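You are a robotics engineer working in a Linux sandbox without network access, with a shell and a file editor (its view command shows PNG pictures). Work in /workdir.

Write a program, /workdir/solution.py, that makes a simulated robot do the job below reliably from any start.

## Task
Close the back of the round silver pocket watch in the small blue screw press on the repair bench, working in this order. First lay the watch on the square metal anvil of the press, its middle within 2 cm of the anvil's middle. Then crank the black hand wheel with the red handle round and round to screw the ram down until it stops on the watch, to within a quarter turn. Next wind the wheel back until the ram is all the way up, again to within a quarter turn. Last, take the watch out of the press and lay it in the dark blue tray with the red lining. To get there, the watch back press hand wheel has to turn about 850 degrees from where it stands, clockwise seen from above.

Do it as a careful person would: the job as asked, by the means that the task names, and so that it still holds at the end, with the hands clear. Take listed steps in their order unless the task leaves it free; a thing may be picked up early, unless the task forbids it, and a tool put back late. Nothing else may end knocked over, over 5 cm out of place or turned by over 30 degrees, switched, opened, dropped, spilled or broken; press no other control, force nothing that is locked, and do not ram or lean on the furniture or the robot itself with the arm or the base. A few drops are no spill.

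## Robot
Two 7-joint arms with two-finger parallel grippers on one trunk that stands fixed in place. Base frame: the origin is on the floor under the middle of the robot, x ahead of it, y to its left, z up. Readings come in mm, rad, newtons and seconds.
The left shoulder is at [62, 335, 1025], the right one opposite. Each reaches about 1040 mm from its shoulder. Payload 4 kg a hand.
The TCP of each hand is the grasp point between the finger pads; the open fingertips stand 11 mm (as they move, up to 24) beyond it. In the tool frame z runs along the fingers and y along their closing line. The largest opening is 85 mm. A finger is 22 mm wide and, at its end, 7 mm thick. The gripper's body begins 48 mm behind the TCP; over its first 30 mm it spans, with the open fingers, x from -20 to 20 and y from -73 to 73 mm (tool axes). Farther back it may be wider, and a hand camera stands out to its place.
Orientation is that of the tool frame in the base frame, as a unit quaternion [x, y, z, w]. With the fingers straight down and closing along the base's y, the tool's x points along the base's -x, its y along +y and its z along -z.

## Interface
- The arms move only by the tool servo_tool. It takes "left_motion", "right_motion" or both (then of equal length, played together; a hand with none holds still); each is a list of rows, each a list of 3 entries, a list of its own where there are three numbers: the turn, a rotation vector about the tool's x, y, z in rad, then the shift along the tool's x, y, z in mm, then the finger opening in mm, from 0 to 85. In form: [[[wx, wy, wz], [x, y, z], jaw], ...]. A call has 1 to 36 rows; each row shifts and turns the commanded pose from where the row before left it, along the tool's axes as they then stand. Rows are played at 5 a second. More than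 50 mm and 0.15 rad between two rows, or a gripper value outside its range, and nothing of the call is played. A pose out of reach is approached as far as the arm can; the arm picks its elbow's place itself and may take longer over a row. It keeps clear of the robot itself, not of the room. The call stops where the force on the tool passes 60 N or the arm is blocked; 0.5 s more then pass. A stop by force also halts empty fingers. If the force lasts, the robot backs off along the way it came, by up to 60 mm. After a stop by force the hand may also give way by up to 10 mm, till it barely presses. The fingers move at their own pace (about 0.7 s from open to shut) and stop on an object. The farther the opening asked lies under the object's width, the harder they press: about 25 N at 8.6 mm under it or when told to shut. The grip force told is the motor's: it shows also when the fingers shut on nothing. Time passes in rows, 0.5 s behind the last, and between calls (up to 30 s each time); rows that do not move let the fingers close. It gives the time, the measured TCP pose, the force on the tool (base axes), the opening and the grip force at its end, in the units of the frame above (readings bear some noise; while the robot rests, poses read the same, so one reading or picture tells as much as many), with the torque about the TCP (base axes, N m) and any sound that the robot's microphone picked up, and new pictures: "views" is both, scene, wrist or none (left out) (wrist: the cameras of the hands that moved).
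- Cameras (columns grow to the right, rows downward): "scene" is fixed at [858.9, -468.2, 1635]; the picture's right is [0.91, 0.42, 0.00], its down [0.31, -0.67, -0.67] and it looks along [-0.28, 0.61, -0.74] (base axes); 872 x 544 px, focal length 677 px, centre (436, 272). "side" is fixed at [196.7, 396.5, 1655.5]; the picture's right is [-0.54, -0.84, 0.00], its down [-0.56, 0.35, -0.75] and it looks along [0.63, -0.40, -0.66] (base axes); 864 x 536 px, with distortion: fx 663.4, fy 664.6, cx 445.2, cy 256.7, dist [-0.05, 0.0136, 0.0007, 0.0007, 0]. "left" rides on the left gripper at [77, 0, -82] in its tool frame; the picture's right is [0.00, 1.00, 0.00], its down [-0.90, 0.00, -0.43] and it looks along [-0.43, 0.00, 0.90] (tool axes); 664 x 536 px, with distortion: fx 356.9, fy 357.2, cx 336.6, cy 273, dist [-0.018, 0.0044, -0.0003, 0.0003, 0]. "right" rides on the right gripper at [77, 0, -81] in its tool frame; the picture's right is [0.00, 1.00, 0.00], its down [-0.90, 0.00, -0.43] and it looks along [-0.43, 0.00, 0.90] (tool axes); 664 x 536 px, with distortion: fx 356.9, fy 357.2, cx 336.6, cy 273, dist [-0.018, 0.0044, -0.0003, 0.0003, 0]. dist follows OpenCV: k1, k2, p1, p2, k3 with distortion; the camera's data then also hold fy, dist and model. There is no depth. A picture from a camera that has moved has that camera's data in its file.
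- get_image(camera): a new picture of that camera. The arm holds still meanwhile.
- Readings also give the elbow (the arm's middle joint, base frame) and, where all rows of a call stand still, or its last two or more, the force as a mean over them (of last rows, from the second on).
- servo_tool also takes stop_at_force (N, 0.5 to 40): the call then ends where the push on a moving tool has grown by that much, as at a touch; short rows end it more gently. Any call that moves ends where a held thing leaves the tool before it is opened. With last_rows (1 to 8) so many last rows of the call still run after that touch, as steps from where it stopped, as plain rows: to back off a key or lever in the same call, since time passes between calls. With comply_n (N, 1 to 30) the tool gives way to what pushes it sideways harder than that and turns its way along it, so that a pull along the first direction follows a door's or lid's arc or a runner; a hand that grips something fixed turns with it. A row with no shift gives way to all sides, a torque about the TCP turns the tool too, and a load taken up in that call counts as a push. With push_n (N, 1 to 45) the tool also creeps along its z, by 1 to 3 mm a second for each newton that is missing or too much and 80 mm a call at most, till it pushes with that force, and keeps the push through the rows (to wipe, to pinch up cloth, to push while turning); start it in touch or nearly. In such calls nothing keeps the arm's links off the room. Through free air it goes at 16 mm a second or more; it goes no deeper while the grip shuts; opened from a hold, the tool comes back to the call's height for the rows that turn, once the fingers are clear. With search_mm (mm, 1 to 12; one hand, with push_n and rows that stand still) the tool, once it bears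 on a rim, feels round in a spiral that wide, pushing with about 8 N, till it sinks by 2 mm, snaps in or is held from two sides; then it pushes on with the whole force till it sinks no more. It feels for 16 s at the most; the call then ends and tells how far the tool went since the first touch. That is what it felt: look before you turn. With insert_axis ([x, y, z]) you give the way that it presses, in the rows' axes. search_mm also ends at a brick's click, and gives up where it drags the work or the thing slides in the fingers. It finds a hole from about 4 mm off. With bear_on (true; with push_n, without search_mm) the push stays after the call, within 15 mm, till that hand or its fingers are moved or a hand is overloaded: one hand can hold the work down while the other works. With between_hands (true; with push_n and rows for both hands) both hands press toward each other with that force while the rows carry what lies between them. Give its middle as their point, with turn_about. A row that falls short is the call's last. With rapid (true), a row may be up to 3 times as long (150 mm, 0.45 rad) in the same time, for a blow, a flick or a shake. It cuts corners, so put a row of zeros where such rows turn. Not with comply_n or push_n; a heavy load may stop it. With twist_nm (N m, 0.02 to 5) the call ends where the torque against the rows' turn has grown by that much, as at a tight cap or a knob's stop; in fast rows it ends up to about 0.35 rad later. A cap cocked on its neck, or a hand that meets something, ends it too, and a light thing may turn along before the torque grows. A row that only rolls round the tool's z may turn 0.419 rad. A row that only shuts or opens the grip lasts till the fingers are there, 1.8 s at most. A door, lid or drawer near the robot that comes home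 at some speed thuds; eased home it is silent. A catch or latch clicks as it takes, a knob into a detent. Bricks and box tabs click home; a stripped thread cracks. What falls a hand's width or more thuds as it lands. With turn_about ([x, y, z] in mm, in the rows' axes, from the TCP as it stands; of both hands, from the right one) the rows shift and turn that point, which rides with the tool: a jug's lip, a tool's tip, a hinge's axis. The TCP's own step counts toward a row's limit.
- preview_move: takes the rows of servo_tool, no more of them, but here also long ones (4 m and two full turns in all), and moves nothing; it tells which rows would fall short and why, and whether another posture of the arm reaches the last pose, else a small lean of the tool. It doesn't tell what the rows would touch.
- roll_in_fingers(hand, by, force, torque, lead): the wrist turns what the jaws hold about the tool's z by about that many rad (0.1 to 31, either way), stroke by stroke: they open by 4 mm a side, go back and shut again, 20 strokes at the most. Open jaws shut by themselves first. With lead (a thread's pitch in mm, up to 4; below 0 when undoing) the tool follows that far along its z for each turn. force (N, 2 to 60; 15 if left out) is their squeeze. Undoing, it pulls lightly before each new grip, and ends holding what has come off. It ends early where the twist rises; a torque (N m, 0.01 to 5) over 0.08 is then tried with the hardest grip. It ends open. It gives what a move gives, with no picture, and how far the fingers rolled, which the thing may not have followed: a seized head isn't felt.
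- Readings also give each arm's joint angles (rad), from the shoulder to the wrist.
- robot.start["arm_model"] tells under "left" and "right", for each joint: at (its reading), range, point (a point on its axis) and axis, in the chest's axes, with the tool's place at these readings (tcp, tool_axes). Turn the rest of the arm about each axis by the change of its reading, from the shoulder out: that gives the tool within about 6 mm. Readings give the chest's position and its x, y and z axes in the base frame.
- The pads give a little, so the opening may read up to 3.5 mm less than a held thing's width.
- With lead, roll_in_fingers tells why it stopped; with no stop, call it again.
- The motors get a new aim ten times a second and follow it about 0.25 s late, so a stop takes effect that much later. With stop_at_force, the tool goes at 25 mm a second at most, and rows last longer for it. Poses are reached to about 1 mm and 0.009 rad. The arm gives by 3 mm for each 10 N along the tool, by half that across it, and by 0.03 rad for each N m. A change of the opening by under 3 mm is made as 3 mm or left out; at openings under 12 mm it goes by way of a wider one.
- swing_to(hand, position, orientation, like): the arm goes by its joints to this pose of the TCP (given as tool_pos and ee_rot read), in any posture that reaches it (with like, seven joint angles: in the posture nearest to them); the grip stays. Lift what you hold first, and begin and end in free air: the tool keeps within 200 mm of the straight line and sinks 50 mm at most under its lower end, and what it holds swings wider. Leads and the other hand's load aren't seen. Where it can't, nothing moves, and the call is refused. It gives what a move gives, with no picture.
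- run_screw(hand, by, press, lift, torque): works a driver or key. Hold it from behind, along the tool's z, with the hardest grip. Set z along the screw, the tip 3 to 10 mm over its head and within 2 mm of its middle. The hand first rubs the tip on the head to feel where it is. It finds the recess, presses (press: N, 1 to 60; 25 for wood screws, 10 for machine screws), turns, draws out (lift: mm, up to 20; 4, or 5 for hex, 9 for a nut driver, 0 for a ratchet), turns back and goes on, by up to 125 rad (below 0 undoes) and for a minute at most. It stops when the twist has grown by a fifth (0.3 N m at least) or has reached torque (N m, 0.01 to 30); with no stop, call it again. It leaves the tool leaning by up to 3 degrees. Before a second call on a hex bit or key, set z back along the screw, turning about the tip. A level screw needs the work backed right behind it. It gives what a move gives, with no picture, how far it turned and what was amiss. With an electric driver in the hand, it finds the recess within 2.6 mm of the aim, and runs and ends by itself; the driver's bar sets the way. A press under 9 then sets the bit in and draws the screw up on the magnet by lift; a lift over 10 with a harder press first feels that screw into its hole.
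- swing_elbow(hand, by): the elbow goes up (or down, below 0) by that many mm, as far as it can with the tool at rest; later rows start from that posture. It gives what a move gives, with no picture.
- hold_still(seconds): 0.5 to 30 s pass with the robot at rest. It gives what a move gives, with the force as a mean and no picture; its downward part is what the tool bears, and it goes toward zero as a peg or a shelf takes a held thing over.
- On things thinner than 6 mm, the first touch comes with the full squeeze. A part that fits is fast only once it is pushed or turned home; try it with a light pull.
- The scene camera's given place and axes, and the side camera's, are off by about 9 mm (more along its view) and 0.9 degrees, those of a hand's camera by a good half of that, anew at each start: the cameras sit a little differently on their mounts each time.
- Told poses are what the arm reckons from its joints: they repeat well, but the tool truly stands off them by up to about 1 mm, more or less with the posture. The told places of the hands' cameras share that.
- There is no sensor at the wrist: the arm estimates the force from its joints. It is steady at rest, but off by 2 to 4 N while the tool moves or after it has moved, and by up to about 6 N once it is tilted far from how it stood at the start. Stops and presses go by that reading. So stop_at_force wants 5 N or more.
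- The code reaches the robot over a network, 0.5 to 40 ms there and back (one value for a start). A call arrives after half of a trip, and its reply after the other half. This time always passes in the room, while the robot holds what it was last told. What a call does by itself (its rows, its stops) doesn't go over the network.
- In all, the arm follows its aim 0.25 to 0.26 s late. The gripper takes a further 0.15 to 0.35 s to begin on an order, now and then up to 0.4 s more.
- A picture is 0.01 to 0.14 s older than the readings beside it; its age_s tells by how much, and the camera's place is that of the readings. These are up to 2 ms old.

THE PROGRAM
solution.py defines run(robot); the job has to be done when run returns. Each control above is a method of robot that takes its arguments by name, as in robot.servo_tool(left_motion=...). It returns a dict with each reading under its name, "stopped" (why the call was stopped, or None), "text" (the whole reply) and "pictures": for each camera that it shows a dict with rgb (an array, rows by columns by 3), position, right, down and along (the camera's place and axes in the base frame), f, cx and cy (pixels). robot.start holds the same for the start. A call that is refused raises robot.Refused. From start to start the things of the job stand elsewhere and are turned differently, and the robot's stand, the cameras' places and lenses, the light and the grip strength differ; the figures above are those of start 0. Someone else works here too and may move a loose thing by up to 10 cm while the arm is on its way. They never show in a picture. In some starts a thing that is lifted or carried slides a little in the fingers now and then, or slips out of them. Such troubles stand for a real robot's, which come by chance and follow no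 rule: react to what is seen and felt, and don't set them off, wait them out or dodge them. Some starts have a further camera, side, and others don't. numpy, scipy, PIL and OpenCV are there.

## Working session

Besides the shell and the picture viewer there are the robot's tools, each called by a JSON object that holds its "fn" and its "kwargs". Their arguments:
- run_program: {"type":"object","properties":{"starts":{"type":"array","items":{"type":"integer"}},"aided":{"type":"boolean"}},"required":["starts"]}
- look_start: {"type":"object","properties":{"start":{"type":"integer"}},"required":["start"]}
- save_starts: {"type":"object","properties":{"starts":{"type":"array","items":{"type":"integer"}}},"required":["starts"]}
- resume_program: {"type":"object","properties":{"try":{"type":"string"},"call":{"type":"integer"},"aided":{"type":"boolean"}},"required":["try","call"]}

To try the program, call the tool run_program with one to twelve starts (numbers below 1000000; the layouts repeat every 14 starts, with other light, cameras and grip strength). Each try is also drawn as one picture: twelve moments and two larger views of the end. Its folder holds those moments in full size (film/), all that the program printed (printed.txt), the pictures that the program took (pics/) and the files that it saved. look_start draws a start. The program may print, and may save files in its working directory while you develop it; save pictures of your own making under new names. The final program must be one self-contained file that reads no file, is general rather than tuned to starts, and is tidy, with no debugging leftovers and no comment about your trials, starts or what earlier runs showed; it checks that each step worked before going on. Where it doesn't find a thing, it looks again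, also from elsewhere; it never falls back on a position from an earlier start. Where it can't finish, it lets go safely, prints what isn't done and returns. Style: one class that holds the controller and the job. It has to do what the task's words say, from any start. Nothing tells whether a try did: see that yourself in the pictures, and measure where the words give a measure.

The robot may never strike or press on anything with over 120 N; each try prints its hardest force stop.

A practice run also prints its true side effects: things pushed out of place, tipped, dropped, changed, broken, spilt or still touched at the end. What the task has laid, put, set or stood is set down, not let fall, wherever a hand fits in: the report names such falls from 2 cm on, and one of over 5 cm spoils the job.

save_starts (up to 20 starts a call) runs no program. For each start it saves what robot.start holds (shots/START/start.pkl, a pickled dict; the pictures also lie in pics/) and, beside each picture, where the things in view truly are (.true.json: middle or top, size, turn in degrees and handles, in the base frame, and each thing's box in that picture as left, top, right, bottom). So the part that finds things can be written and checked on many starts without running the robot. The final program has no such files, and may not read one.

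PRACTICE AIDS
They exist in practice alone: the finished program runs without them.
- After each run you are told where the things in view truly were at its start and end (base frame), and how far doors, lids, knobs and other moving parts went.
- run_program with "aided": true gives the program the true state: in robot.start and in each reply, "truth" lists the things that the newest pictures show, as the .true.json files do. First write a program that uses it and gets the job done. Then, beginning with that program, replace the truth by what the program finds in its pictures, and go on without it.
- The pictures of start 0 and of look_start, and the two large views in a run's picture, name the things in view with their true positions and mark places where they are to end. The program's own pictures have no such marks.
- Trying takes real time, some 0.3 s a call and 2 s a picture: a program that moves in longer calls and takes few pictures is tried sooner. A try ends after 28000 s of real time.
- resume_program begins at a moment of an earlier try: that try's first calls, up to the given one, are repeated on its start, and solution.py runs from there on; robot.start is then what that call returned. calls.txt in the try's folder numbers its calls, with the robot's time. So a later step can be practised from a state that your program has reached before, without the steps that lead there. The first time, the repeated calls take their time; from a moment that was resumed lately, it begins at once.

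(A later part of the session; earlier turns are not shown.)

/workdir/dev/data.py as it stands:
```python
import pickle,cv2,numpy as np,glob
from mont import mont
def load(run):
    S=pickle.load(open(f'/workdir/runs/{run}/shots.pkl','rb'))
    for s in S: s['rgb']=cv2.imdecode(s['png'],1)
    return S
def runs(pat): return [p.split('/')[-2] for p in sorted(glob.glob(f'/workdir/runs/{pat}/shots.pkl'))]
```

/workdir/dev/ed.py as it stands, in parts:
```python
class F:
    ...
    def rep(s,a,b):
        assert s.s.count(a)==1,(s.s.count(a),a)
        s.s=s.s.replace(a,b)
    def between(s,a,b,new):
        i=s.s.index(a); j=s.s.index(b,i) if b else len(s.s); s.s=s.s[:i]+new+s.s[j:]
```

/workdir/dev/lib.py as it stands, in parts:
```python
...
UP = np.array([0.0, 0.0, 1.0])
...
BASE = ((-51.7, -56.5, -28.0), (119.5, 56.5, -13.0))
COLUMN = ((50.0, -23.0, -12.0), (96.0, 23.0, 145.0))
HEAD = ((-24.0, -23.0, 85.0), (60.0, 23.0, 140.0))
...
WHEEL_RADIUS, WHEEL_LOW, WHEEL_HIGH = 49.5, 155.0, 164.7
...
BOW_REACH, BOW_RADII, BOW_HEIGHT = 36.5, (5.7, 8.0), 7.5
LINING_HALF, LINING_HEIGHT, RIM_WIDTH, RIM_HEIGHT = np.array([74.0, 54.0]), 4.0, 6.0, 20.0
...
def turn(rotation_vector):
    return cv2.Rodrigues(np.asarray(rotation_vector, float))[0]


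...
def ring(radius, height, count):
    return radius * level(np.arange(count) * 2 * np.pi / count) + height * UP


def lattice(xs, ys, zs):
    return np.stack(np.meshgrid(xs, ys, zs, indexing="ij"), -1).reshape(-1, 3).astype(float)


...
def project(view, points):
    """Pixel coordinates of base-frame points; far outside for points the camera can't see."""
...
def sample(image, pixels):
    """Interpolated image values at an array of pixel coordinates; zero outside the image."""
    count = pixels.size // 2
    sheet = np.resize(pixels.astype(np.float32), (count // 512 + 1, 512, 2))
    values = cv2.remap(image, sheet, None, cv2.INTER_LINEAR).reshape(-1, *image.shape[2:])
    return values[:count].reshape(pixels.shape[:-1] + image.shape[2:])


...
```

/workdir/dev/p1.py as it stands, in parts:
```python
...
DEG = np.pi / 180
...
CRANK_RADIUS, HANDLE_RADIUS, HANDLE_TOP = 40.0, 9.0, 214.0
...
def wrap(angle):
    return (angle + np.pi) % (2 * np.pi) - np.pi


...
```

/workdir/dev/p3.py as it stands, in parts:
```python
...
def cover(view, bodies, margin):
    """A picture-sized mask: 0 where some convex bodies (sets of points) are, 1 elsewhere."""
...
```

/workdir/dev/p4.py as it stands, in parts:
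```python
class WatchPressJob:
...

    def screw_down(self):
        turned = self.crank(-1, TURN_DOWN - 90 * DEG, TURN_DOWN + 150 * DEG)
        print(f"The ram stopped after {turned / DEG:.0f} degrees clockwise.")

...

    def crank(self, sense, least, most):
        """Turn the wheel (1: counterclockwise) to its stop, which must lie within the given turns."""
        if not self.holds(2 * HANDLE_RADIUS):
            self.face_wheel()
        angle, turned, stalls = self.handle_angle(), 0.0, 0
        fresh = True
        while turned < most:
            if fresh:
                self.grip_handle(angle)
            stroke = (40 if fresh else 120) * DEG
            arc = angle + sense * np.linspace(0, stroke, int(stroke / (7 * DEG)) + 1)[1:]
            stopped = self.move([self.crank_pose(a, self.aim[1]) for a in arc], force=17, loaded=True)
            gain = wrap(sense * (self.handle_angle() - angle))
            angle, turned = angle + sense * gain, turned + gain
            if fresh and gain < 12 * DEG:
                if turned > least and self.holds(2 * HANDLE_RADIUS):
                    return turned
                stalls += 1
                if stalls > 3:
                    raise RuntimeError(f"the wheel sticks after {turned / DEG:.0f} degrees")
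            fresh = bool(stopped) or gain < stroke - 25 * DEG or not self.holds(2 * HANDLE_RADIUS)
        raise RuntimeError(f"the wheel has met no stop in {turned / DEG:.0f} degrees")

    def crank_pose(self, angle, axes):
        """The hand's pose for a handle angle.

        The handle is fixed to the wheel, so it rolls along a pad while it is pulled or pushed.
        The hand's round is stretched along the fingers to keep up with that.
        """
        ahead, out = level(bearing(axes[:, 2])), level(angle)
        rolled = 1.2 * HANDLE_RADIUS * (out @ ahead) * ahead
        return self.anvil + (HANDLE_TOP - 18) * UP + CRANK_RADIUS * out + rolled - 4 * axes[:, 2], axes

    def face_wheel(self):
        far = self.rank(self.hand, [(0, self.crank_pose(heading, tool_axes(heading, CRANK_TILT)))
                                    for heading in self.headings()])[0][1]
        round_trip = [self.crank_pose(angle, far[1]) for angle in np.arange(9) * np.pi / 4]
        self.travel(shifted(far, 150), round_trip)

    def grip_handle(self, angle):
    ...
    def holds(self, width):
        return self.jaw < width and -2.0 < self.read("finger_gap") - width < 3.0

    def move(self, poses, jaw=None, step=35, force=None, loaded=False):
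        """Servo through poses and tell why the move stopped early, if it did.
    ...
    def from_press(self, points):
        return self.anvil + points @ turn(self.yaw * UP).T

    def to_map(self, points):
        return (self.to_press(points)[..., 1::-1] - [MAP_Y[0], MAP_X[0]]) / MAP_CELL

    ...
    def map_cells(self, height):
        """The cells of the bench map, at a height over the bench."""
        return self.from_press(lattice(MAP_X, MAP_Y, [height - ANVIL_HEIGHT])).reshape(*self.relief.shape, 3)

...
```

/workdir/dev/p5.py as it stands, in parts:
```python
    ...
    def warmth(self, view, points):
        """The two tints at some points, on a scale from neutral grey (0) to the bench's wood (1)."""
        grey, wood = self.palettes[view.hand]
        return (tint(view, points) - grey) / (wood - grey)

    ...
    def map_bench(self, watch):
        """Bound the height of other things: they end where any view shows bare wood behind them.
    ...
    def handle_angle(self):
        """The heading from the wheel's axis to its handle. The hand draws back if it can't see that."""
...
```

```bash
cd /workdir/dev && cat p5.py tail.py harness.py ed.py sh_
```

```text
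    def look_round(self, views):
        """Yield sets of views to search in: those given or a new one, then more and more from elsewhere."""
        views = views or [self.look()]
        yield views
        for x, y in ((-40, 0), (-90, -170), (-90, 150), (-90, -330), (-220, -80), (-90, -480), (30, -120)):
            views.append(self.overlook(self.from_press(np.array([x, y, 0])), 170, SAFE_HEIGHT + 10, BENCH_TILT))
            yield views[-4:]

    def find_press(self):
        pictures = self.robot.start["pictures"].values()
        self.anvil, self.yaw, _ = search_press([make_view(picture, np.zeros(6)) for picture in pictures])
        self.use_hand(min(HANDS, key=lambda hand: np.linalg.norm(self.anvil - self.arms[hand].shoulder)))

    def survey(self):
        """Find the press with this hand's camera, and learn how that camera sits and sees colours."""
        shoulder = self.arms[self.hand].shoulder
        views = []
        for aside in (0, -20, 20, -55, 55):
            heading = bearing(self.anvil - shoulder) + aside * DEG
            views.append(self.overlook(shoulder + level(heading), 0, shoulder[2] + 140 - self.bench))
            search_mount(views[-1])
            anvil, yaw, likeness = search_press(views)
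            if likeness > 0.6:
                break
        else:
            raise RuntimeError("the press is nowhere to be seen")
        self.anvil, self.yaw, _ = fit_press(views[-1:], anvil, yaw)
        left = level(bearing(self.anvil - shoulder) + np.pi / 2)
        for spread in (170, 100):
            self.views = [views[-1], self.overlook(self.anvil + spread * left, 270, SAFE_HEIGHT + 20),
                          self.overlook(self.anvil - spread * left, 270, SAFE_HEIGHT + 20),
                          self.overlook(self.anvil, 160, 205, 72 * DEG)]
            anvil, yaw, matched = fit_press(self.views, *search_press(self.views)[:2])
            if matched > 0.6:
                break
        else:
            raise RuntimeError("the press can't be located exactly")
        self.anvil, self.yaw = anvil, yaw
        view = views[-1]
        strips = view.pose[0] + lattice([11], [-48, 48], range(-20, 5, 3)) @ view.pose[1].T
        boards = self.from_press(lattice(range(-120, 60, 6), range(-120, 120, 6), [-ANVIL_HEIGHT]))
        self.palettes[self.hand] = [np.median(tint(view, points), 0)
                                    for points in (strips, boards[press_distance(self.to_press(boards)) > 12])]

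    def warmth(self, view, points):
        """The two tints at some points, on a scale from neutral grey (0) to the bench's wood (1)."""
        grey, wood = self.palettes[view.hand]
        return (tint(view, points) - grey) / (wood - grey)

    def pale_discs(self, view, on_anvil):
        """Yield (foot, roundness) for pale discs of the watch's size on the anvil, or else off it."""
        feet = spots_in_view(view, self.bench + on_anvil * ANVIL_HEIGHT)
        feet[:, 2] += LINING_HEIGHT * (self.tray_distance(feet) < -15)
        local = self.to_press(feet) + 8 * UP
        feet = feet[np.abs(local).max(1) < ANVIL_HALF if on_anvil else press_distance(local) > 5]
        ram = self.anvil + np.vstack([ring(RAM_RADIUS, z, 12) for z in (RAM_LOW + 5, HEAD[1][2])])
        lit = view.rgb.max(2) * view.free * cover(view, [ram], 1)
        feet = feet[sample(lit, project(view, feet + FACE_HEIGHT * UP)) > 50]
        for face, tolerance in ((ring(0, FACE_HEIGHT, 1), 1.1 + on_anvil), (ring(13, FACE_HEIGHT, 6), 0.75)):
            warmth = self.warmth(view, feet[:, None] + face).mean(1)
            feet = feet[(np.abs(warmth - [0.3, -0.1]) < tolerance).all(1)]
        scores = roundness(view, feet)
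        while scores.max(initial=0) > 0.28:
            foot, score = roundest(view, feet[scores.argmax()], 2)
            scores[np.linalg.norm(feet - foot, axis=1) < 30] = 0
            yield foot, score

    def see_watch(self, views):
        """The silver watch where it shows best in some views: its foot point and bow; or None.

        A disc with numerals is another watch's dial. One seen from afar must show in two views.
        """
        found = []
        for view, on_anvil in product(views, (False, True)):
            for foot, score in self.pale_discs(view, on_anvil):
                light = sample(view.log, project(view, foot + ring(14.5, FACE_HEIGHT, 72)))[:, 1]
                numerals = np.median(np.abs(light - (np.roll(light, 3) + np.roll(light, -3)) / 2)) / 0.03
                if score > 0.33 if on_anvil else score > 0.55 and numerals < 1:
                    found.append((score - 0.4 * numerals * (not on_anvil), foot, view))
        for _, foot, view in sorted(found, key=lambda sighting: -sighting[0]):
            if np.linalg.norm(view.eye - foot) < 320 or any(
                    np.linalg.norm(foot - again) < 7 and np.linalg.norm(view.eye - other.eye) > 50
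                    for _, again, other in found):
                return SimpleNamespace(foot=foot, bow=None if self.in_press((foot, None)) else bow_direction(view, foot))
        return None

    def find_watch(self, views=()):
        for views in self.look_round(views):
            watch = self.see_watch(views)
            if watch:
                return watch
        raise RuntimeError("the silver watch is nowhere to be seen")

    def see_tray(self, views, least):
        """The tray, if at least that share of its lining shows; the known one if that still fits."""
        cells = self.map_cells((LINING_HEIGHT + RIM_HEIGHT) / 2)
        handle = self.anvil + np.vstack([ring(WHEEL_RADIUS, z, 12) for z in (WHEEL_LOW, HANDLE_TOP)])
        red = seen = 0
        for view in views:
            pixels = project(view, cells)
            free = sample(view.free * cover(view, [handle], 3), pixels) * (unit(view.eye - cells)[..., 2] > 0.45)
            red, seen = red + free * sample(view.red, pixels), seen + free
        evidence = (2 * red - seen) / np.maximum(seen, 1)
        yaws = np.arange(0, 180, 4) * DEG
        scores = np.array([rectangle_cover(evidence, LINING_HALF, yaw) for yaw in yaws])
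        if scores.max() < least:
            return None
        if self.tray:
            known = rectangle_cover(evidence, LINING_HALF, self.tray.yaw - self.yaw)
            if sample(known, self.to_map(self.tray.middle)) > 0.88 * scores.max():
                return self.tray
        k, i, j = np.unravel_index(scores.argmax(), scores.shape)
        return SimpleNamespace(middle=cells[i, j] - (RIM_HEIGHT - LINING_HEIGHT) / 2 * UP, yaw=self.yaw + yaws[k])

    def find_tray(self, views=()):
        for views in self.look_round(views):
            tray = self.see_tray(views, 0.55)
            if tray:
                self.tray = tray
                return
        raise RuntimeError("the tray is nowhere to be seen")

    def map_bench(self, watch):
        """Bound the height of other things: they end where any view shows bare wood behind them.

        A thing whose outline falls on the same cells from all views is flat.
        """
        x, y = LINING_HALF + RIM_WIDTH
        known = [self.from_press(lattice(*zip(*box))) for box in (BASE, COLUMN, HEAD)]
        known += [self.anvil + ring(WHEEL_RADIUS + 4, WHEEL_HIGH - 5, 16), watch.foot + ring(46, BOW_HEIGHT, 12),
                  self.tray.middle + lattice([-x, x], [-y, y], [0, RIM_HEIGHT]) @ turn(self.tray.yaw * UP).T]
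        others = [cover(view, known, 5) for view in self.views]

        def votes(height):
            cells, covered, bare = self.map_cells(height), 0, 0
            for view, other in zip(self.views, others):
                free, unknown = (sample(mask, project(view, cells)) > 0.9 for mask in (view.free, other))
                thing = unknown & (np.abs(self.warmth(view, cells) - 1.2) > 0.85).any(-1)
                covered, bare = covered + (free & thing), bare + (free & ~thing)
            return covered, bare

        covered, bare = votes(10)
        on_bench = bare.sum(1, keepdims=True) > 0.6 * covered.sum(1, keepdims=True)
        agreed, doubted = (np.float32(on_bench & (covered > 0) & test) for test in (bare == 0, bare > 0))
        self.relief = 15 * agreed
        standing = agreed * cv2.blur(doubted - 0.7 * agreed, (25, 25)) > 0
        for height in range(20, 200, 15):
            covered, bare = votes(height)
            standing &= (covered > 1) & (bare == 0)
            self.relief[standing] = height

    def held_foot(self):
        """Where the foot of the held watch is, unless it has slid."""
        position, axes = self.aim
        return position - watch_pose(np.zeros(3), bearing(axes[:, 2]), np.arccos(-axes[2, 2]))[0]

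    def slide_in_fingers(self):
        """How far the held watch has slid toward the fingertips."""
        foot, score = roundest(self.look(), self.held_foot(), 14)
        return (foot - self.held_foot()) @ level(bearing(self.aim[1][:, 2])) * (score > 0.25)

    def handle_angle(self):
        """The heading from the wheel's axis to its handle. The hand draws back if it can't see that."""
        angles = np.arange(0, 360, 1.0) * DEG
        tops = (self.anvil + CRANK_RADIUS * level(angles) + HANDLE_TOP * UP)[:, None]
        body = np.vstack([ring(HANDLE_RADIUS - 2, 0, 12), lattice([0], [0], range(-50, 0, 10))])
        for _ in range(2):
            view = self.look()
            red = sample(view.red, project(view, tops + body)).mean(1)
            if red.max() > 0.6:
                return angles[np.argmax(red + 0.5 * alignment(view, tops[:, None] + border(ring(HANDLE_RADIUS, 0, 16), 1)))]
            self.withdraw()
        raise RuntimeError("the wheel's handle is nowhere to be seen")


def run(robot):
    WatchPressJob(robot).run()


import pickle, sys, time, traceback
class Spy:
    """development only: logs calls and keeps the pictures"""
    def __init__(s, robot):
        s.r=robot; s.start=robot.start; s.Refused=robot.Refused; s.shots=[]; s.last=robot.start; s.truth=robot.start.get('truth'); s.log=open('log.txt','w')
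    def who(s): return '/'.join(f.name for f in traceback.extract_stack()[:-2] if f.name in vars(WatchPressJob) and f.name not in('run','move','look'))
    def note(s,kind,k,r):
        h=k.get('hand') or ('left' if 'left_motion' in k else 'right'); s.last=r
        extra=[l for l in r['text'].split('\n') if not l.startswith(('left_','right_','chest','time','stopped')) and 'joints allow' not in l]
        print(r['time'],s.w,kind,h[0],np.round(r[h+'_tool_pos']).astype(int).tolist(),'F',np.round(r[h+'_contact_force']).astype(int).tolist(),'g',r[h+'_finger_gap'],r[h+'_grasp_force'],'q',np.round(r[h+'_joint angles'],1).tolist(),'ez',int(r[h+'_elbow'][2]),('STOP '+r['stopped'][:110]) if r['stopped'] else '',*extra,file=s.log,flush=True); return r
    def servo_tool(s,**k): s.w=s.who(); return s.note('',k,s.r.servo_tool(**k))
    def swing_to(s,**k): s.w=s.who(); return s.note('SWING',k,s.r.swing_to(**k))
    def get_image(s,camera):
        r=s.r.get_image(camera=camera); s.truth=r.get('truth'); j=s.job; p=dict(r['pictures'][camera]); w=s.who()
        p['png']=cv2.imencode('.png',p.pop('rgb'))[1]
        s.shots.append(dict(p,cam=camera,tag=w,truth=s.truth,state={k:v for k,v in s.last.items() if k not in('pictures','text')},anvil=j.anvil,yaw=j.yaw,mount=j.mounts.get(camera,np.zeros(6)).copy(),pal=dict(j.palettes),tray=j.tray))
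        print('   pic',len(s.shots)-1,camera,w,[(t['centre'],t['yaw'],t['tilt']) for t in (s.truth or [])[:1] if t['name']=='pocket watch'] or '',file=s.log); return r
def run(robot):
    np.set_printoptions(precision=1,suppress=True,linewidth=200)
    spy=Spy(robot); job=spy.job=WatchPressJob(spy)
    def traced(name):
        f=getattr(job,name)
        def g(*a,**k):
            r=f(*a,**k); o=r
            if name=='plan_carry': o=(r[0],[round(float(wrap(bearing(p[1][:,2])-job.yaw)/DEG)) for p in r[1:]])
            if name=='survey': o=(job.anvil,round(job.yaw/DEG,1),job.mounts[job.hand]*[1,1,1,57.3,57.3,57.3])
            if name=='handle_angle': o=round(r/DEG)
            print('   ->',name,o,file=spy.log); return r
        setattr(job,name,g)
    for n in('plan_carry','survey','see_watch','see_tray','slide_in_fingers','handle_angle'): traced(n)
    try: job.run()
    finally: pickle.dump(spy.shots,open('shots.pkl','wb')); print('cpu',round(time.process_time()))
class F:
    def __init__(s,n): s.n=n; s.s=open(n).read()
    def __enter__(s): return s
    def __exit__(s,t,*a):
        if t is None: open(s.n,'w').write(s.s)
    def rep(s,a,b):
        assert s.s.count(a)==1,(s.s.count(a),a)
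        s.s=s.s.replace(a,b)
    def between(s,a,b,new):
        i=s.s.index(a); j=s.s.index(b,i) if b else len(s.s); s.s=s.s[:i]+new+s.s[j:]
#!/bin/bash
sed -E 's/ q \[[^]]*\] ez [0-9]+//; s/(un)?load_press\///; s/carry\///; s/namespace//; s/array//g; s/np.float64\((-?[0-9]+\.[0-9]{1,2})[0-9]*\)/\1/g; s/stopped in row ([0-9]+) \([a-z]+ hand\): /r\1 /; s/the force on the tool changed by.*/touch/; s/ +/ /g' | cut -c1-${1:-150}
```

```bash
cd /workdir/dev && cat ds.py t8.py && cat fake.py && ls ../runs | tail -30
```

```text
import sys,time,pickle,os
exec(open('/workdir/dev/p1.py').read()+open('/workdir/dev/p2.py').read()+open('/workdir/dev/p3.py').read())
from data import *
np.set_printoptions(precision=2,suppress=True,linewidth=200)
def V(s,m):
    h=s['cam']; v=hand_view(s,m,(np.array(s['state'][h+'_tool_pos']),Rotation.from_quat(s['state'][h+'_ee_rot']).as_matrix()),s['state'][h+'_finger_gap']); v.hand=h; return v
def calib(r,S):
    f=f'/workdir/runs/{r}/calib.pkl'
    if not os.path.exists(f):
        m=np.zeros(6); idx=[1,2,3,4] if '009' in r else [0,1,2,3]; vs=[V(S[i],m) for i in idx]
        search_mount(vs[0]); a0,y0,l=search_press(vs); a,yy,q=fit_press(vs,a0,y0); print(r,a0-S[2]['anvil'],a-S[2]['anvil'],round(float(l),2),round(q,2)); pickle.dump((m,a,yy),open(f,'wb'))
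    return pickle.load(open(f,'rb'))
def patch(v,rgb,c,half=45,k=1.3):
    h=bearing(c-v.eye); u=np.arange(-half,half,1/k); P=c+u[None,:,None]*level(h-np.pi/2)-u[:,None,None]*level(h)
    return sample(rgb,project(v,P))
from ds import *
import ds; exec(open('p4.py').read()+open('p5.py').read(),vars(ds)); 
ims=[]
def job(r,S):
    m,a,y=calib(r,S); h=S[2]['cam']; J=ds.WatchPressJob.__new__(ds.WatchPressJob); J.anvil,J.yaw,J.hand,J.tray=a,y,h,None; J.relief=np.zeros((len(MAP_X),len(MAP_Y)),np.float32)
    J.views=[V(S[i],m) for i in ([1,2,3,4] if '009' in r else [0,1,2,3])]; view=J.views[0]
    strips = view.pose[0] + lattice([11], [-48, 48], range(-20, 5, 3)) @ view.pose[1].T; boards = J.from_press(lattice(range(-120, 60, 6), range(-120, 120, 6), [-ANVIL_HEIGHT]))
    J.palettes={h:[np.median(tint(view, p), 0) for p in (strips, boards[press_distance(J.to_press(boards)) > 12])]}; return J,m
if __name__=='__main__':
 for r in runs('009*')+runs('008*')[1:]:
    S=load(r); J,m=job(r,S); tr=lambda n: [t for s in S for t in s['truth'] if n in t['name']][0]; t0=time.time()
    a1,y1,l=search_press(J.views[:1]); a2,y2,q=fit_press([V(S[1 if '009' in r else 0],m.copy())],a1,y1)
    T=tr('tray'); Y=J.see_tray(J.views,.55); o=(Y.middle-T['top'])[:2].round() if Y else None
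    J.tray=Y or SimpleNamespace(middle=np.array(T['top']),yaw=T['yaw']*DEG); w=J.see_watch(J.views); c=np.array(S[6]['truth'][0]['centre']); w0=w and np.linalg.norm((w.foot-c)[:2]).round(); J.map_bench(SimpleNamespace(foot=c))
    E=[];H=[];sl=None;K=[]
    for i,s in enumerate(S):
        if s['cam']=='scene' or i<5: continue
        v=V(s,m); J.look=lambda: v; J.aim=v.pose
        if 'put_in' in s['tag']: v.free*=cover(v,[J.held_foot()+ring(BELT_RADIUS,BELT_HEIGHT,16)],8)
        if 'crank' in s['tag']: H.append(wrap(J.handle_angle()-bearing(np.array([t for t in s['truth'] if 'wheel' in t['name']][0]['handles'][0])-J.anvil))/DEG)
        elif 'slide' in s['tag']: sl=J.slide_in_fingers()
        elif 'find_tray' in s['tag']: y=J.see_tray([v],.12); K.append('-' if y is None else '=' if y is J.tray else str((y.middle-T['top'])[:2].round()))
        else:
            continue; w=J.see_watch([v]); t=s['truth'][0]
            E.append('-' if w is None else '%.0f/%s'%(np.linalg.norm((w.foot-t.get('centre',0))[:2]),'-' if w.bow is None else round(wrap(w.bow-(t['yaw']+90)*DEG)/DEG)))
    print(r[4:],round(float(l),2),round(np.linalg.norm(a2-J.anvil)),'tray',o,*K,'W',w0,*E,'slide',sl,'H',np.abs(H).max().round(),round(time.time()-t0),'ghost',J.relief[(MAP_X<-200)][:,(MAP_Y>-450)&(MAP_Y<170)].max(),'pen',J.relief[abs(MAP_X-20)<50][:,abs(MAP_Y+245)<40].max(),'tester',J.relief[abs(MAP_X+120)<50][:,abs(MAP_Y-280)<40].max())
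    top=np.max([sample(v.rgb*v.free[...,None],project(v,J.map_cells(0))) for v in J.views[:3]],0).astype(np.uint8)
    ims.append(np.hstack([top,cv2.applyColorMap(np.clip(J.relief*2.5,0,255).astype(np.uint8),cv2.COLORMAP_JET)[...,::-1]])[::-1,::-1])
 mont(ims[:10],2,'a.png')
import sys,pickle,numpy as np
exec(open('p1.py').read()+open('p2.py').read()+open('p4.py').read())
from st import T
np.set_printoptions(precision=2,suppress=True,linewidth=200)
import os; VERB=os.environ.get('V')
class Fake:
    class Refused(Exception): pass
    def __init__(s,n,rng):
        s.start=pickle.load(open(f'../shots/{n}/start.pkl','rb')); s.arms={h:make_arm(s.start,h) for h in HANDS}; s.rng=rng
        s.q={h:np.array(s.start[h+'_joint angles']) for h in HANDS}; s.gap={h:85 for h in HANDS}; s.ev=[]; s.room=9; s.elbow=1e9; s.dev=0; s.sink=0; s.clear=1e9
        A,y,W,wy,Y,ty=T(n); s.A,s.yaw=A,y*DEG; s.W=np.r_[W[:2],A[2]-28]; s.bow=(wy+90)*DEG; s.Y=Y; s.ty=ty*DEG
        if rng:
            d=rng.uniform(50,100)*level(rng.uniform(0,7)); 
            if np.linalg.norm((s.W+d-A)[:2])>110: s.W=s.W+d
            d=rng.uniform(50,100)*level(rng.uniform(0,7)); 
            if np.linalg.norm((s.Y+d-A)[:2])>160: s.Y=s.Y+d
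        s.held=False; s.angle=s.yaw; s.now=180*DEG
    def state(s,stopped=None):
        r=dict(stopped=stopped)
        for h in HANDS:
            p,R=forward(s.arms[h],s.q[h])[:2]; r.update({h+'_tool_pos':p,h+'_ee_rot':Rotation.from_matrix(R).as_quat(),h+'_joint angles':s.q[h],h+'_finger_gap':s.gap[h]})
        return r
    def swing_to(s,hand,position,orientation,like):
        arm=s.arms[hand]; F=[forward(arm,s.q[hand]+(np.array(like)-s.q[hand])*t) for t in np.linspace(0,1,15)]; P=np.array([f[0] for f in F])
        s.sink=max(s.sink,min(P[0,2],P[-1,2])-P[:,2].min()); s.dev=max(s.dev,np.linalg.norm(P-np.linspace(P[0],P[-1],15),axis=1).max())
        H=np.vstack([f[0]+hand_points(85)@f[1].T for f in F]); L=(H-s.A)@turn(s.yaw*UP); s.clear=min(s.clear,np.maximum(np.hypot(L[:,0],L[:,1])-50,L[:,2]-220).min())
        if VERB and min(P[0,2],P[-1,2])-P[:,2].min()>42: print('  sink',len(s.ev),s.q[hand],np.array(like),P[0],P[-1],P[:,2].min(),file=sys.stderr)
        s.q[hand]=np.array(like); s.ev.append('s'); return s.state()
    def servo_tool(s,stop_at_force=None,**k):
        h=list(k)[0].split('_')[0]; arm=s.arms[h]; p,R=forward(arm,s.q[h])[:2]; R=Rotation.from_matrix(R).as_matrix(); q=s.q[h]; stop=None
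        for w,d,jaw in k[h+'_motion']:
            p1,R1=p+R@d,R@turn(w)
            for pp,RR in subdivide([(p,R),(p1,R1)],8,.03)[1:]:
                for _ in range(3):
                    tcp,tool,pts,hg=forward(arm,q); miss=np.r_[(pp-tcp)/300,turn_of(RR@tool.T)]; J=np.vstack([np.cross(hg,tcp-pts).T/300,hg.T])
                    q=np.clip(q+J.T@np.linalg.solve(J@J.T+3e-4*np.eye(6),miss)+np.random.randn(7)*.0005*(_==0),*arm.limits.T)
                s.room=min(s.room,np.minimum(q-arm.limits[:,0],arm.limits[:,1]-q).min()); s.elbow=min(s.elbow,pts[3,2]-s.A[2]+28)
            p,R=p1,R1
            if jaw==15 and s.gap[h]==17:
                a=bearing(p+4*R[:,2]-s.A); n=s.now-wrap(a-s.angle)
                if not 0<=n<=1055*DEG: stop='force'; break
                s.now,s.angle=n,a
            if jaw==32: s.gap[h]=47; s.held=True
            elif jaw==15: s.gap[h]=17
            else:
                s.gap[h]=jaw
                if s.held:
                    s.held=False; hd=bearing(R[:,2]); s.W=p-watch_pose(np.zeros(3),hd,np.arccos(-R[2,2]))[0]+2*UP; s.ev.append('|'+h[0]+'%d|'%round(wrap(hd-s.yaw)/DEG)); s.bow=None
        s.q[h]=q
        if VERB and np.minimum(q-arm.limits[:,0],arm.limits[:,1]-q).min()<0.13: print('  room',len(s.ev),q,file=sys.stderr)
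        if np.linalg.norm(forward(arm,q)[0]-p)>5: s.ev.append('SHORT')
        return s.state(stop)
class J(WatchPressJob):
    def survey(self):
        self.robot.ev.append('[')
        self.overlook(self.anvil,600,310)
        across=np.cross(UP,unit(self.anvil-self.arms[self.hand].shoulder))
        self.overlook(self.anvil+170*across,270,270)
        self.overlook(self.anvil-170*across,270,270)
        self.overlook(self.anvil,160,205,72*DEG)
        self.wood[self.hand]=0; self.robot.ev.append(']')
    def look(self): pass
    def see_watch(self,view=None): return SimpleNamespace(foot=self.robot.W,bow=self.robot.bow)
    def find_watch(self,*a): return self.see_watch()
    def find_tray(self): return SimpleNamespace(middle=self.robot.Y,yaw=self.robot.ty)
    def map_bench(self,w): pass
    def slide_in_fingers(self): return 0,0
    def handle_angle(self): return self.robot.angle
    def find_press(self):
        self.anvil,self.yaw=self.robot.A,self.robot.yaw; self.relief = np.zeros((len(MAP_X), len(MAP_Y)), np.float32)
        self.use_hand(min(HANDS, key=lambda hand: np.linalg.norm(self.anvil - self.arms[hand].shoulder)))
import io,contextlib
for n in range(int(sys.argv[1]),int(sys.argv[2])):
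    r=Fake(n,np.random.default_rng(n) if len(sys.argv)>3 else None); o=io.StringIO()
    with contextlib.redirect_stdout(o): J(r).run()
    print(n,''.join(r.ev)[1:-1].replace('[ssssss]','.').replace('sss','S'),'room %.2f elb %d dev %d sink %d clr %d'%(r.room,r.elbow,r.dev,r.sink,r.clear),[l for l in o.getvalue().split('\n') if 'Stopped' in l] or '',flush=True)
002_start0
003_start0
004_start0
005_start0
008_start1
008_start12
008_start4
008_start58
008_start8
009_start11
009_start13
009_start15
009_start2
009_start3
009_start5
009_start9
010_start100
010_start101
010_start102
010_start103
```

```bash
cd /workdir/dev && python - <<'E'
from ed import F
with F('p5.py') as f:
    f.between('    def map_bench','    def held_foot','''    def map_bench(self, watch):
        """Bound the height of other things: they end where any view shows bare wood behind them.

        What falls on the same cells of the bench from all views is flat, and no sign of height.
        """
        x, y = LINING_HALF + RIM_WIDTH
        known = [self.from_press(lattice(*zip(*box))) for box in (BASE, COLUMN, HEAD)]
        known += [self.anvil + ring(WHEEL_RADIUS + 4, WHEEL_HIGH - 5, 16), watch.foot + ring(46, BOW_HEIGHT, 12),
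                  self.tray.middle + lattice([-x, x], [-y, y], [0, RIM_HEIGHT]) @ turn(self.tray.yaw * UP).T]
        others = [cover(view, known, 5) for view in self.views]

        def votes(height):
            """For each view, the cells at a height that show an unknown thing, and those that show wood."""
            cells = self.map_cells(height)
            for view, other in zip(self.views, others):
                free, unknown = (sample(mask, project(view, cells)) > 0.9 for mask in (view.free, other))
                thing = unknown & (np.abs(self.warmth(view, cells) - 1.2) > 0.85).any(-1)
                yield free & thing, free & ~thing

        covered, bare = np.sum(list(votes(10)), 0)
        on_bench = bare.sum(1, keepdims=True) > 0.6 * covered.sum(1, keepdims=True)
        standing = on_bench & (covered > 0) & (bare == 0)
        self.relief = np.float32(15 * standing)
        flat = cv2.dilate(np.float32(standing & (covered > 1)), np.ones((3, 3)))
        for height in range(20, 200, 15):
            covered, bare = np.swapaxes(list(votes(height)), 0, 1)
            standing &= (covered.sum(0) > 1) & ~bare.any(0)
            for view, thing in zip(self.views, covered):
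                rays = self.map_cells(height) - view.eye
                behind = view.eye + rays * (self.bench + 10 - view.eye[2]) / rays[..., 2:]
                thing &= sample(flat, self.to_map(behind)) < 0.5
            self.relief[standing & (covered.sum(0) > 1)] = height

''')
E
python t8.py
```

```text
start11 0.74 1 tray [ 2. -0.] - = = W 1.0 slide -1.440278382307422 H 1.0 4 ghost 185.0 pen 140.0 tester 65.0
start13 0.77 1 tray None - = = W 1.0 slide -0.42276274723607593 H 4.0 5 ghost 15.0 pen 170.0 tester 65.0
start15 0.73 1 tray [ 2. -2.] - = = W 1.0 slide -2.4836691883968576 H 2.0 4 ghost 15.0 pen 185.0 tester 80.0
start2 0.75 1 tray [-0.  2.] - = = W 1.0 slide -0.6122691861672531 H 3.0 5 ghost 15.0 pen 15.0 tester 65.0
start3 0.78 5 tray [-1. -2.] - = = W 1.0 slide -1.8200213126781928 H 2.0 5 ghost 185.0 pen 15.0 tester 65.0
start5 0.72 1 tray [-2. -0.] - = = W 2.0 slide -1.8394529213954167 H 4.0 4 ghost 15.0 pen 185.0 tester 15.0
start9 0.75 1 tray [-0. -4.] - = = W 1.0 slide -1.4197184479939358 H 2.0 5 ghost 15.0 pen 15.0 tester 65.0
start12 0.86 0 tray None - = = W 1.0 slide -2.3535879399572672 H 2.0 5 ghost 95.0 pen 155.0 tester 65.0
start4 0.72 2 tray [-2. -2.] - = = W 0.0 slide 0.30068058326299196 H 2.0 5 ghost 15.0 pen 185.0 tester 15.0
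start58 0.74 1 tray [-0.  0.] - = = W 1.0 slide -2.2437709809728803 H 3.0 5 ghost 15.0 pen 185.0 tester 15.0
start8 0.74 0 tray [ 1. -1.] - = = W 0.0 slide -0.88352805962197 H 3.0 5 ghost 15.0 pen 170.0 tester 65.0
```

View /workdir/dev/a.png

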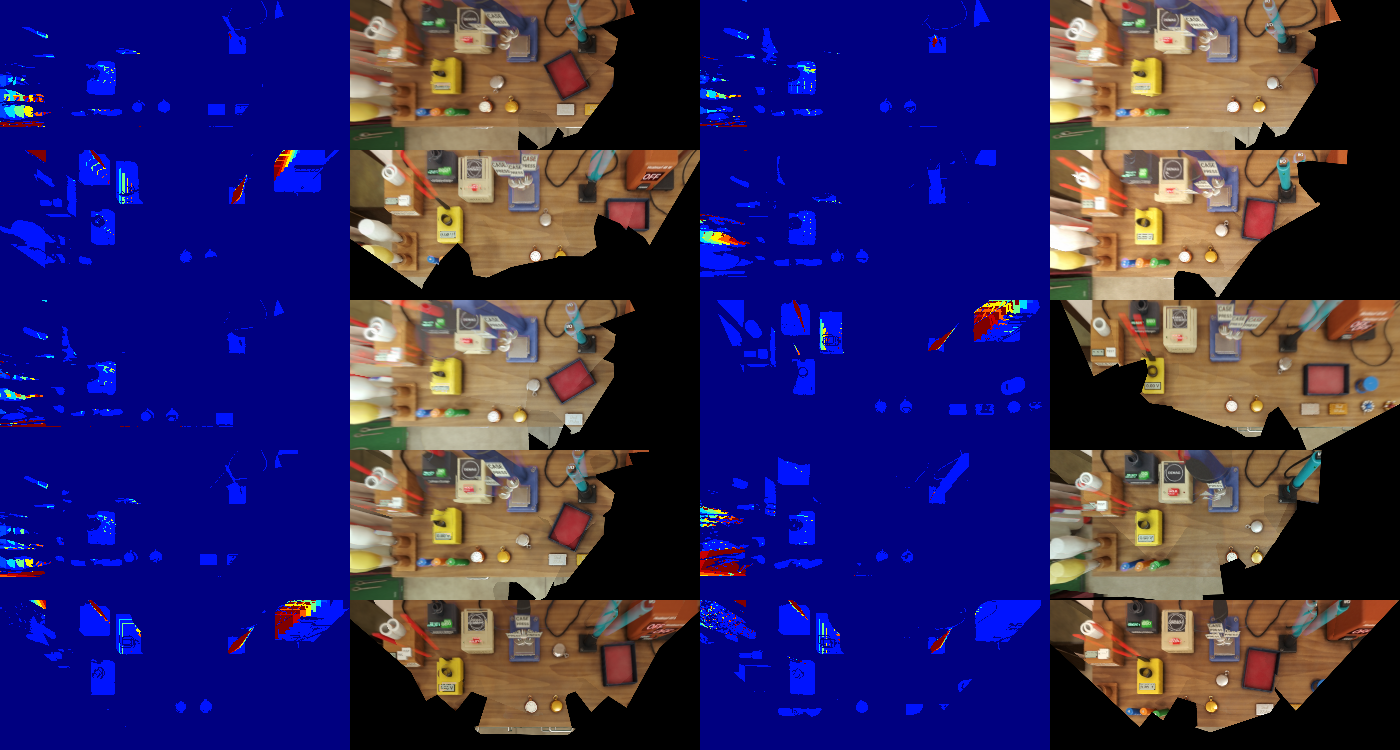

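```bash
cd /workdir/dev && python - <<'E'
from ed import F
with F('p5.py') as f:
    f.rep('standing = on_bench & (covered > 0)','standing = on_bench & np.roll(on_bench, 4) & (covered > 0)')
    f.rep('''            self.relief[standing & (covered.sum(0) > 1)] = height
''','''            self.relief[standing & (covered.sum(0) > 1)] = height
        self.relief = cv2.dilate(self.relief, np.ones((3, 3)))
''')
E
cd ../runs; grep -E "crank|handle_angle" 010_start101/log.txt | grep -v pic | ../dev/sh_ 130; echo; grep -E "crank|handle_angle" 010_start102/log.txt | grep -v pic| ../dev/sh_ 130
```

```text
71.1 screw_down/crank/face_wheel/travel/change_posture/rise r [772, -101, 1097] F [0, -1, -1] g 61.9 0.0 
73.9 screw_down/crank/face_wheel/travel/change_posture/fold/swing SWING r [555, -242, 1225] F [1, 1, 0] g 61.9 0.1 
77.6 screw_down/crank/face_wheel/travel/change_posture/fold/swing SWING r [562, -241, 1246] F [1, 0, -1] g 61.9 0.0 
80.4 screw_down/crank/face_wheel/travel/change_posture/swing SWING r [796, -152, 1098] F [0, 0, 0] g 61.9 0.0 
81.3 screw_down/crank/face_wheel/travel r [819, -150, 1073] F [1, -2, -1] g 61.9 0.1 
 -> handle_angle 314
83.2 screw_down/crank/grip_handle/set_jaw r [819, -150, 1074] F [0, -1, -1] g 42.0 0.1 
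85.1 screw_down/crank/grip_handle r [898, -174, 1072] F [-1, -1, 2] g 42.0 0.1 
87.8 screw_down/crank/grip_handle r [952, -170, 1073] F [-1, -1, -1] g 42.0 0.1 
90.3 screw_down/crank/grip_handle/set_jaw r [952, -170, 1072] F [-2, -2, -2] g 17.1 17.6 
92.2 screw_down/crank r [923, -182, 1072] F [6, 2, -3] g 17.5 18.7 
 -> handle_angle 273
96.6 screw_down/crank r [871, -131, 1074] F [-7, -7, -1] g 17.5 20.0 
 -> handle_angle 163
101.7 screw_down/crank r [953, -112, 1074] F [-8, 0, 0] g 17.1 19.2 
 -> handle_angle 47
106.5 screw_down/crank r [933, -179, 1075] F [4, 2, -4] g 16.8 19.7 
 -> handle_angle 289
110.8 screw_down/crank r [869, -147, 1075] F [-4, -10, -1] g 17.5 22.5 
 -> handle_angle 185
115.9 screw_down/crank r [938, -103, 1076] F [-3, 0, 0] g 17.1 21.2 
 -> handle_angle 72
119.2 screw_down/crank r [969, -139, 1076] F [-1, -7, -3] g 17.1 21.4 STOP r13 touch
 -> handle_angle 7
122.6 screw_down/crank/grip_handle/set_jaw r [970, -139, 1075] F [0, 0, -1] g 42.0 0.0 
123.3 screw_down/crank/grip_handle r [968, -129, 1073] F [0, -2, -1] g 42.0 0.1 
125.3 screw_down/crank/grip_handle/set_jaw r [968, -130, 1073] F [4, -1, -1] g 16.8 17.2 
126.7 screw_down/crank r [968, -134, 1074] F [2, -2, -2] g 17.1 17.8 STOP r4 touch
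 -> handle_angle 13
128.3 screw_down/crank/grip_handle/set_jaw r [968, -130, 1073] F [0, 1, -2] g 42.0 0.1 
129.1 screw_down/crank/grip_handle r [968, -133, 1074] F [-1, 0, -1] g 42.0 0.1 
130.6 screw_down/crank/grip_handle/set_jaw r [968, -133, 1074] F [-1, 1, -1] g 17.1 17.9 
132.8 screw_down/crank r [964, -156, 1074] F [7, 6, 0] g 17.1 21.1 
 -> handle_angle 338
138.1 screw_down/crank r [880, -166, 1074] F [6, 1, -1] g 17.5 20.6 
 -> handle_angle 216
141.2 screw_down/crank r [875, -128, 1074] F [-1, 1, 0] g 17.5 20.1 STOP r12 touch
 -> handle_angle 159
143.1 screw_down/crank/grip_handle/set_jaw r [875, -129, 1075] F [1, -1, 0] g 42.3 0.1 
143.8 screw_down/crank/grip_handle r [871, -130, 1073] F [2, 0, 0] g 42.3 0.1 
145.7 screw_down/crank/grip_handle/set_jaw r [871, -129, 1073] F [1, 0, -2] g 17.5 17.3 
146.9 screw_down/crank r [872, -128, 1073] F [1, -1, -1] g 17.5 17.8 STOP r3 touch
 -> handle_angle 159
 -> handle_angle 159
148.8 wind_up/crank/grip_handle/set_jaw r [870, -126, 1073] F [0, -2, -1] g 42.3 0.0 
149.6 wind_up/crank/grip_handle r [871, -129, 1074] F [0, 0, 0] g 42.3 0.1 
151.5 wind_up/crank/grip_handle/set_jaw r [870, -129, 1074] F [0, 0, -1] g 17.5 17.4 
153.2 wind_up/crank r [866, -146, 1074] F [-2, 6, -1] g 17.8 18.6 
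 -> handle_angle 185
157.7 wind_up/crank r [944, -175, 1074] F [-6, 0, -2] g 17.5 20.3 
 -> handle_angle 304
162.4 wind_up/crank r [944, -109, 1074] F [10, -1, -2] g 17.1 19.5 
 -> handle_angle 54
167.0 wind_up/crank r [866, -134, 1074] F [3, 5, 0] g 17.1 21.0 
 -> handle_angle 167
169.2 wind_up/crank r [866, -149, 1074] F [-1, -4, -1] g 17.8 20.5 STOP r8 touch
 -> handle_angle 188
171.2 wind_up/crank/grip_handle/set_jaw r [866, -148, 1074] F [-1, -1, -1] g 41.6 0.0 
171.9 wind_up/crank/grip_handle r [867, -144, 1072] F [0, -2, 1] g 41.6 0.1 
174.1 wind_up/crank/grip_handle/set_jaw r [867, -145, 1073] F [1, -4, 0] g 17.8 17.4 
176.3 wind_up/crank r [878, -164, 1073] F [-11, 0, -1] g 17.5 22.1 
 -> handle_angle 211
181.6 wind_up/crank r [963, -162, 1073] F [0, -7, 0] g 17.1 22.0 
 -> handle_angle 327
185.8 wind_up/crank r [924, -101, 1073] F [7, -2, -1] g 17.1 21.0 
 -> handle_angle 89
190.3 wind_up/crank r [870, -146, 1073] F [-3, 8, 0] g 17.5 22.6 
 -> handle_angle 183
192.5 wind_up/crank/grip_handle/set_jaw r [870, -146, 1073] F [-1, 1, 0] g 42.3 0.1 
194.4 wind_up/crank/grip_handle r [815, -160, 1073] F [0, -1, -1] g 42.3 0.1 
197.1 wind_up/crank/grip_handle r [868, -145, 1074] F [-1, 0, -2] g 42.3 0.1 
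199.2 wind_up/crank/grip_handle/set_jaw r [868, -146, 1073] F [-1, -3, -2] g 17.8 17.5 
201.3 wind_up/crank r [877, -164, 1074] F [-7, 3, 0] g 17.5 22.3 
 -> handle_angle 210
206.5 wind_up/crank r [960, -163, 1074] F [-5, -3, -1] g 17.1 21.8 
 -> handle_angle 326
210.8 wind_up/crank r [926, -102, 1074] F [7, -2, 0] g 17.1 19.3 
 -> handle_angle 80
213.8 wind_up/crank r [884, -114, 1074] F [4, 1, -2] g 17.5 21.3 STOP r10 touch
 -> handle_angle 132
215.4 wind_up/crank/grip_handle/set_jaw r [883, -113, 1074] F [-1, 0, -2] g 42.3 0.1 
216.1 wind_up/crank/grip_handle r [884, -114, 1074] F [-1, 0, -2] g 42.3 0.1 
217.7 wind_up/crank/grip_handle/set_jaw r [884, -114, 1073] F [-1, 0, -2] g 17.5 17.4 
218.7 wind_up/crank r [884, -114, 1073] F [2, 0, -1] g 17.5 17.1 STOP r2 touch
 -> handle_angle 134

72.9 screw_down/crank/face_wheel/travel l [733, 268, 1071] F [-1, 5, 4] g 62.5 0.0 
 -> handle_angle 355
75.4 screw_down/crank/grip_handle/set_jaw l [733, 268, 1072] F [0, 5, 4] g 42.5 0.0 
82.1 screw_down/crank/grip_handle l [881, 251, 1071] F [-1, 4, 4] g 42.5 0.1 
84.0 screw_down/crank/grip_handle/set_jaw l [881, 251, 1071] F [-1, 4, 4] g 17.2 18.8 
86.3 screw_down/crank l [868, 228, 1071] F [0, 6, 4] g 17.2 18.0 
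 -> handle_angle 314
90.9 screw_down/crank l [787, 248, 1071] F [12, 6, 3] g 17.6 19.6 
 -> handle_angle 193
95.3 screw_down/crank l [844, 296, 1072] F [-3, 8, 3] g 17.2 19.4 
 -> handle_angle 78
99.5 screw_down/crank l [872, 232, 1072] F [5, 9, 4] g 17.2 18.7 
 -> handle_angle 322
104.6 screw_down/crank l [790, 243, 1071] F [11, 6, 3] g 17.6 18.7 
 -> handle_angle 201
109.0 screw_down/crank l [836, 297, 1072] F [-5, 8, 3] g 17.2 19.2 
 -> handle_angle 87
113.2 screw_down/crank l [879, 238, 1072] F [6, 9, 3] g 17.2 19.3 
 -> handle_angle 335
117.8 screw_down/crank l [796, 235, 1072] F [12, 5, 3] g 17.2 19.6 
 -> handle_angle 214
119.5 screw_down/crank l [789, 245, 1072] F [2, 4, 3] g 17.6 20.2 STOP r5 touch
 -> handle_angle 199
121.1 screw_down/crank/grip_handle/set_jaw l [788, 244, 1072] F [-1, 4, 3] g 42.5 0.1 
121.8 screw_down/crank/grip_handle l [782, 244, 1073] F [0, 4, 3] g 42.5 0.1 
123.7 screw_down/crank/grip_handle/set_jaw l [783, 245, 1073] F [0, 6, 4] g 18.0 19.3 
125.3 screw_down/crank l [782, 246, 1073] F [0, 4, 4] g 18.0 19.3 STOP r5 touch
 -> handle_angle 199
 -> handle_angle 201
127.0 wind_up/crank/grip_handle/set_jaw l [782, 246, 1073] F [0, 4, 4] g 42.5 0.0 
127.7 wind_up/crank/grip_handle l [784, 244, 1072] F [0, 4, 3] g 42.5 0.0 
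129.2 wind_up/crank/grip_handle/set_jaw l [784, 245, 1072] F [1, 6, 3] g 18.0 19.4 
131.5 wind_up/crank l [807, 224, 1072] F [-3, 8, 4] g 17.6 17.8 
 -> handle_angle 240
135.9 wind_up/crank l [879, 246, 1072] F [-3, -2, 3] g 17.2 20.0 
 -> handle_angle 346
140.4 wind_up/crank l [818, 298, 1073] F [6, 7, 2] g 17.2 20.3 
 -> handle_angle 101
144.1 wind_up/crank l [778, 255, 1073] F [-1, 0, 3] g 17.6 16.5 STOP r15 touch
 -> handle_angle 184
146.1 wind_up/crank/grip_handle/set_jaw l [778, 255, 1073] F [-1, 5, 4] g 42.5 0.1 
146.8 wind_up/crank/grip_handle l [781, 264, 1072] F [0, 4, 4] g 42.5 0.0 
148.7 wind_up/crank/grip_handle/set_jaw l [780, 262, 1072] F [-1, 2, 4] g 18.0 19.0 
150.4 wind_up/crank l [793, 237, 1071] F [-9, 3, 5] g 17.6 18.3 
 -> handle_angle 212
154.0 wind_up/crank l [846, 218, 1071] F [-2, 4, 4] g 16.7 18.0 STOP r11 the held thing left the tool; the commanded pose is now t
 -> handle_angle 281
155.8 wind_up/crank/grip_handle/set_jaw l [846, 218, 1071] F [-1, 5, 4] g 41.6 0.0 
156.5 wind_up/crank/grip_handle l [841, 217, 1072] F [0, 4, 4] g 41.6 0.1 
158.0 wind_up/crank/grip_handle/set_jaw l [841, 218, 1073] F [-1, 6, 5] g 17.2 19.1 
159.8 wind_up/crank l [867, 228, 1073] F [-9, 4, 5] g 17.2 19.7 
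 -> handle_angle 315
164.7 wind_up/crank l [844, 295, 1073] F [4, 5, 4] g 17.2 18.6 
 -> handle_angle 70
169.0 wind_up/crank l [780, 253, 1072] F [-5, 7, 5] g 17.2 19.8 
 -> handle_angle 187
174.2 wind_up/crank l [860, 226, 1072] F [-7, 7, 5] g 16.7 18.4 
 -> handle_angle 309
179.1 wind_up/crank l [849, 294, 1072] F [3, 4, 4] g 17.2 17.6 
 -> handle_angle 64
183.5 wind_up/crank l [779, 264, 1072] F [-5, 12, 5] g 18.0 21.3 
 -> handle_angle 172
185.3 wind_up/crank l [779, 263, 1072] F [-1, 6, 5] g 18.0 20.8 STOP r6 touch
 -> handle_angle 172
187.1 wind_up/crank/grip_handle/set_jaw l [780, 262, 1071] F [0, 4, 4] g 41.6 0.1 
187.8 wind_up/crank/grip_handle l [781, 262, 1072] F [-1, 4, 3] g 41.6 0.1 
189.7 wind_up/crank/grip_handle/set_jaw l [781, 262, 1072] F [0, 6, 3] g 18.0 19.4 
191.2 wind_up/crank l [781, 262, 1071] F [-2, 7, 3] g 18.0 18.3 STOP r4 touch
 -> handle_angle 173
```

```bash
cd /workdir/dev && python - <<'E'
from ed import F
with F('p4.py') as f:
    f.between('    def crank(self','    def crank_pose','''    def crank(self, sense, least, most):
        """Turn the wheel (1: counterclockwise) to its stop, which must lie within the given turns.

        It is at its stop when two strokes in a row, each with a fresh grip, don't move it.
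        """
        angle, turned, stalls, fresh = self.handle_angle(), 0.0, 0, True
        while turned < most:
            if fresh:
                self.grip_handle(angle)
            gripped = self.holds(2 * HANDLE_RADIUS)
            stroke = (40 if fresh else 120) * DEG
            arc = angle + sense * np.linspace(0, stroke, int(stroke / (7 * DEG)) + 1)[1:]
            stopped = self.move([self.crank_pose(a, self.aim[1]) for a in arc], force=20 + 4 * stalls, loaded=True)
            gain = wrap(sense * (self.handle_angle() - angle))
            angle, turned = angle + sense * gain, turned + gain
            stalls = stalls + 1 if fresh and gain < 12 * DEG else 0
            if stalls >= 2 and gripped and turned > least:
                return turned
            if stalls >= 4:
                raise RuntimeError(f"the wheel sticks after {turned / DEG:.0f} degrees")
            fresh = bool(stopped) or gain < stroke - 25 * DEG or not self.holds(2 * HANDLE_RADIUS)
        raise RuntimeError(f"the wheel has met no stop in {turned / DEG:.0f} degrees")

''')
    f.rep('''    def screw_down(self):
''','''    def screw_down(self):
        self.face_wheel()
''')
E
cat p1.py p2.py p3.py p4.py p5.py harness.py > ../solution.py
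```

```text
(no output)
```

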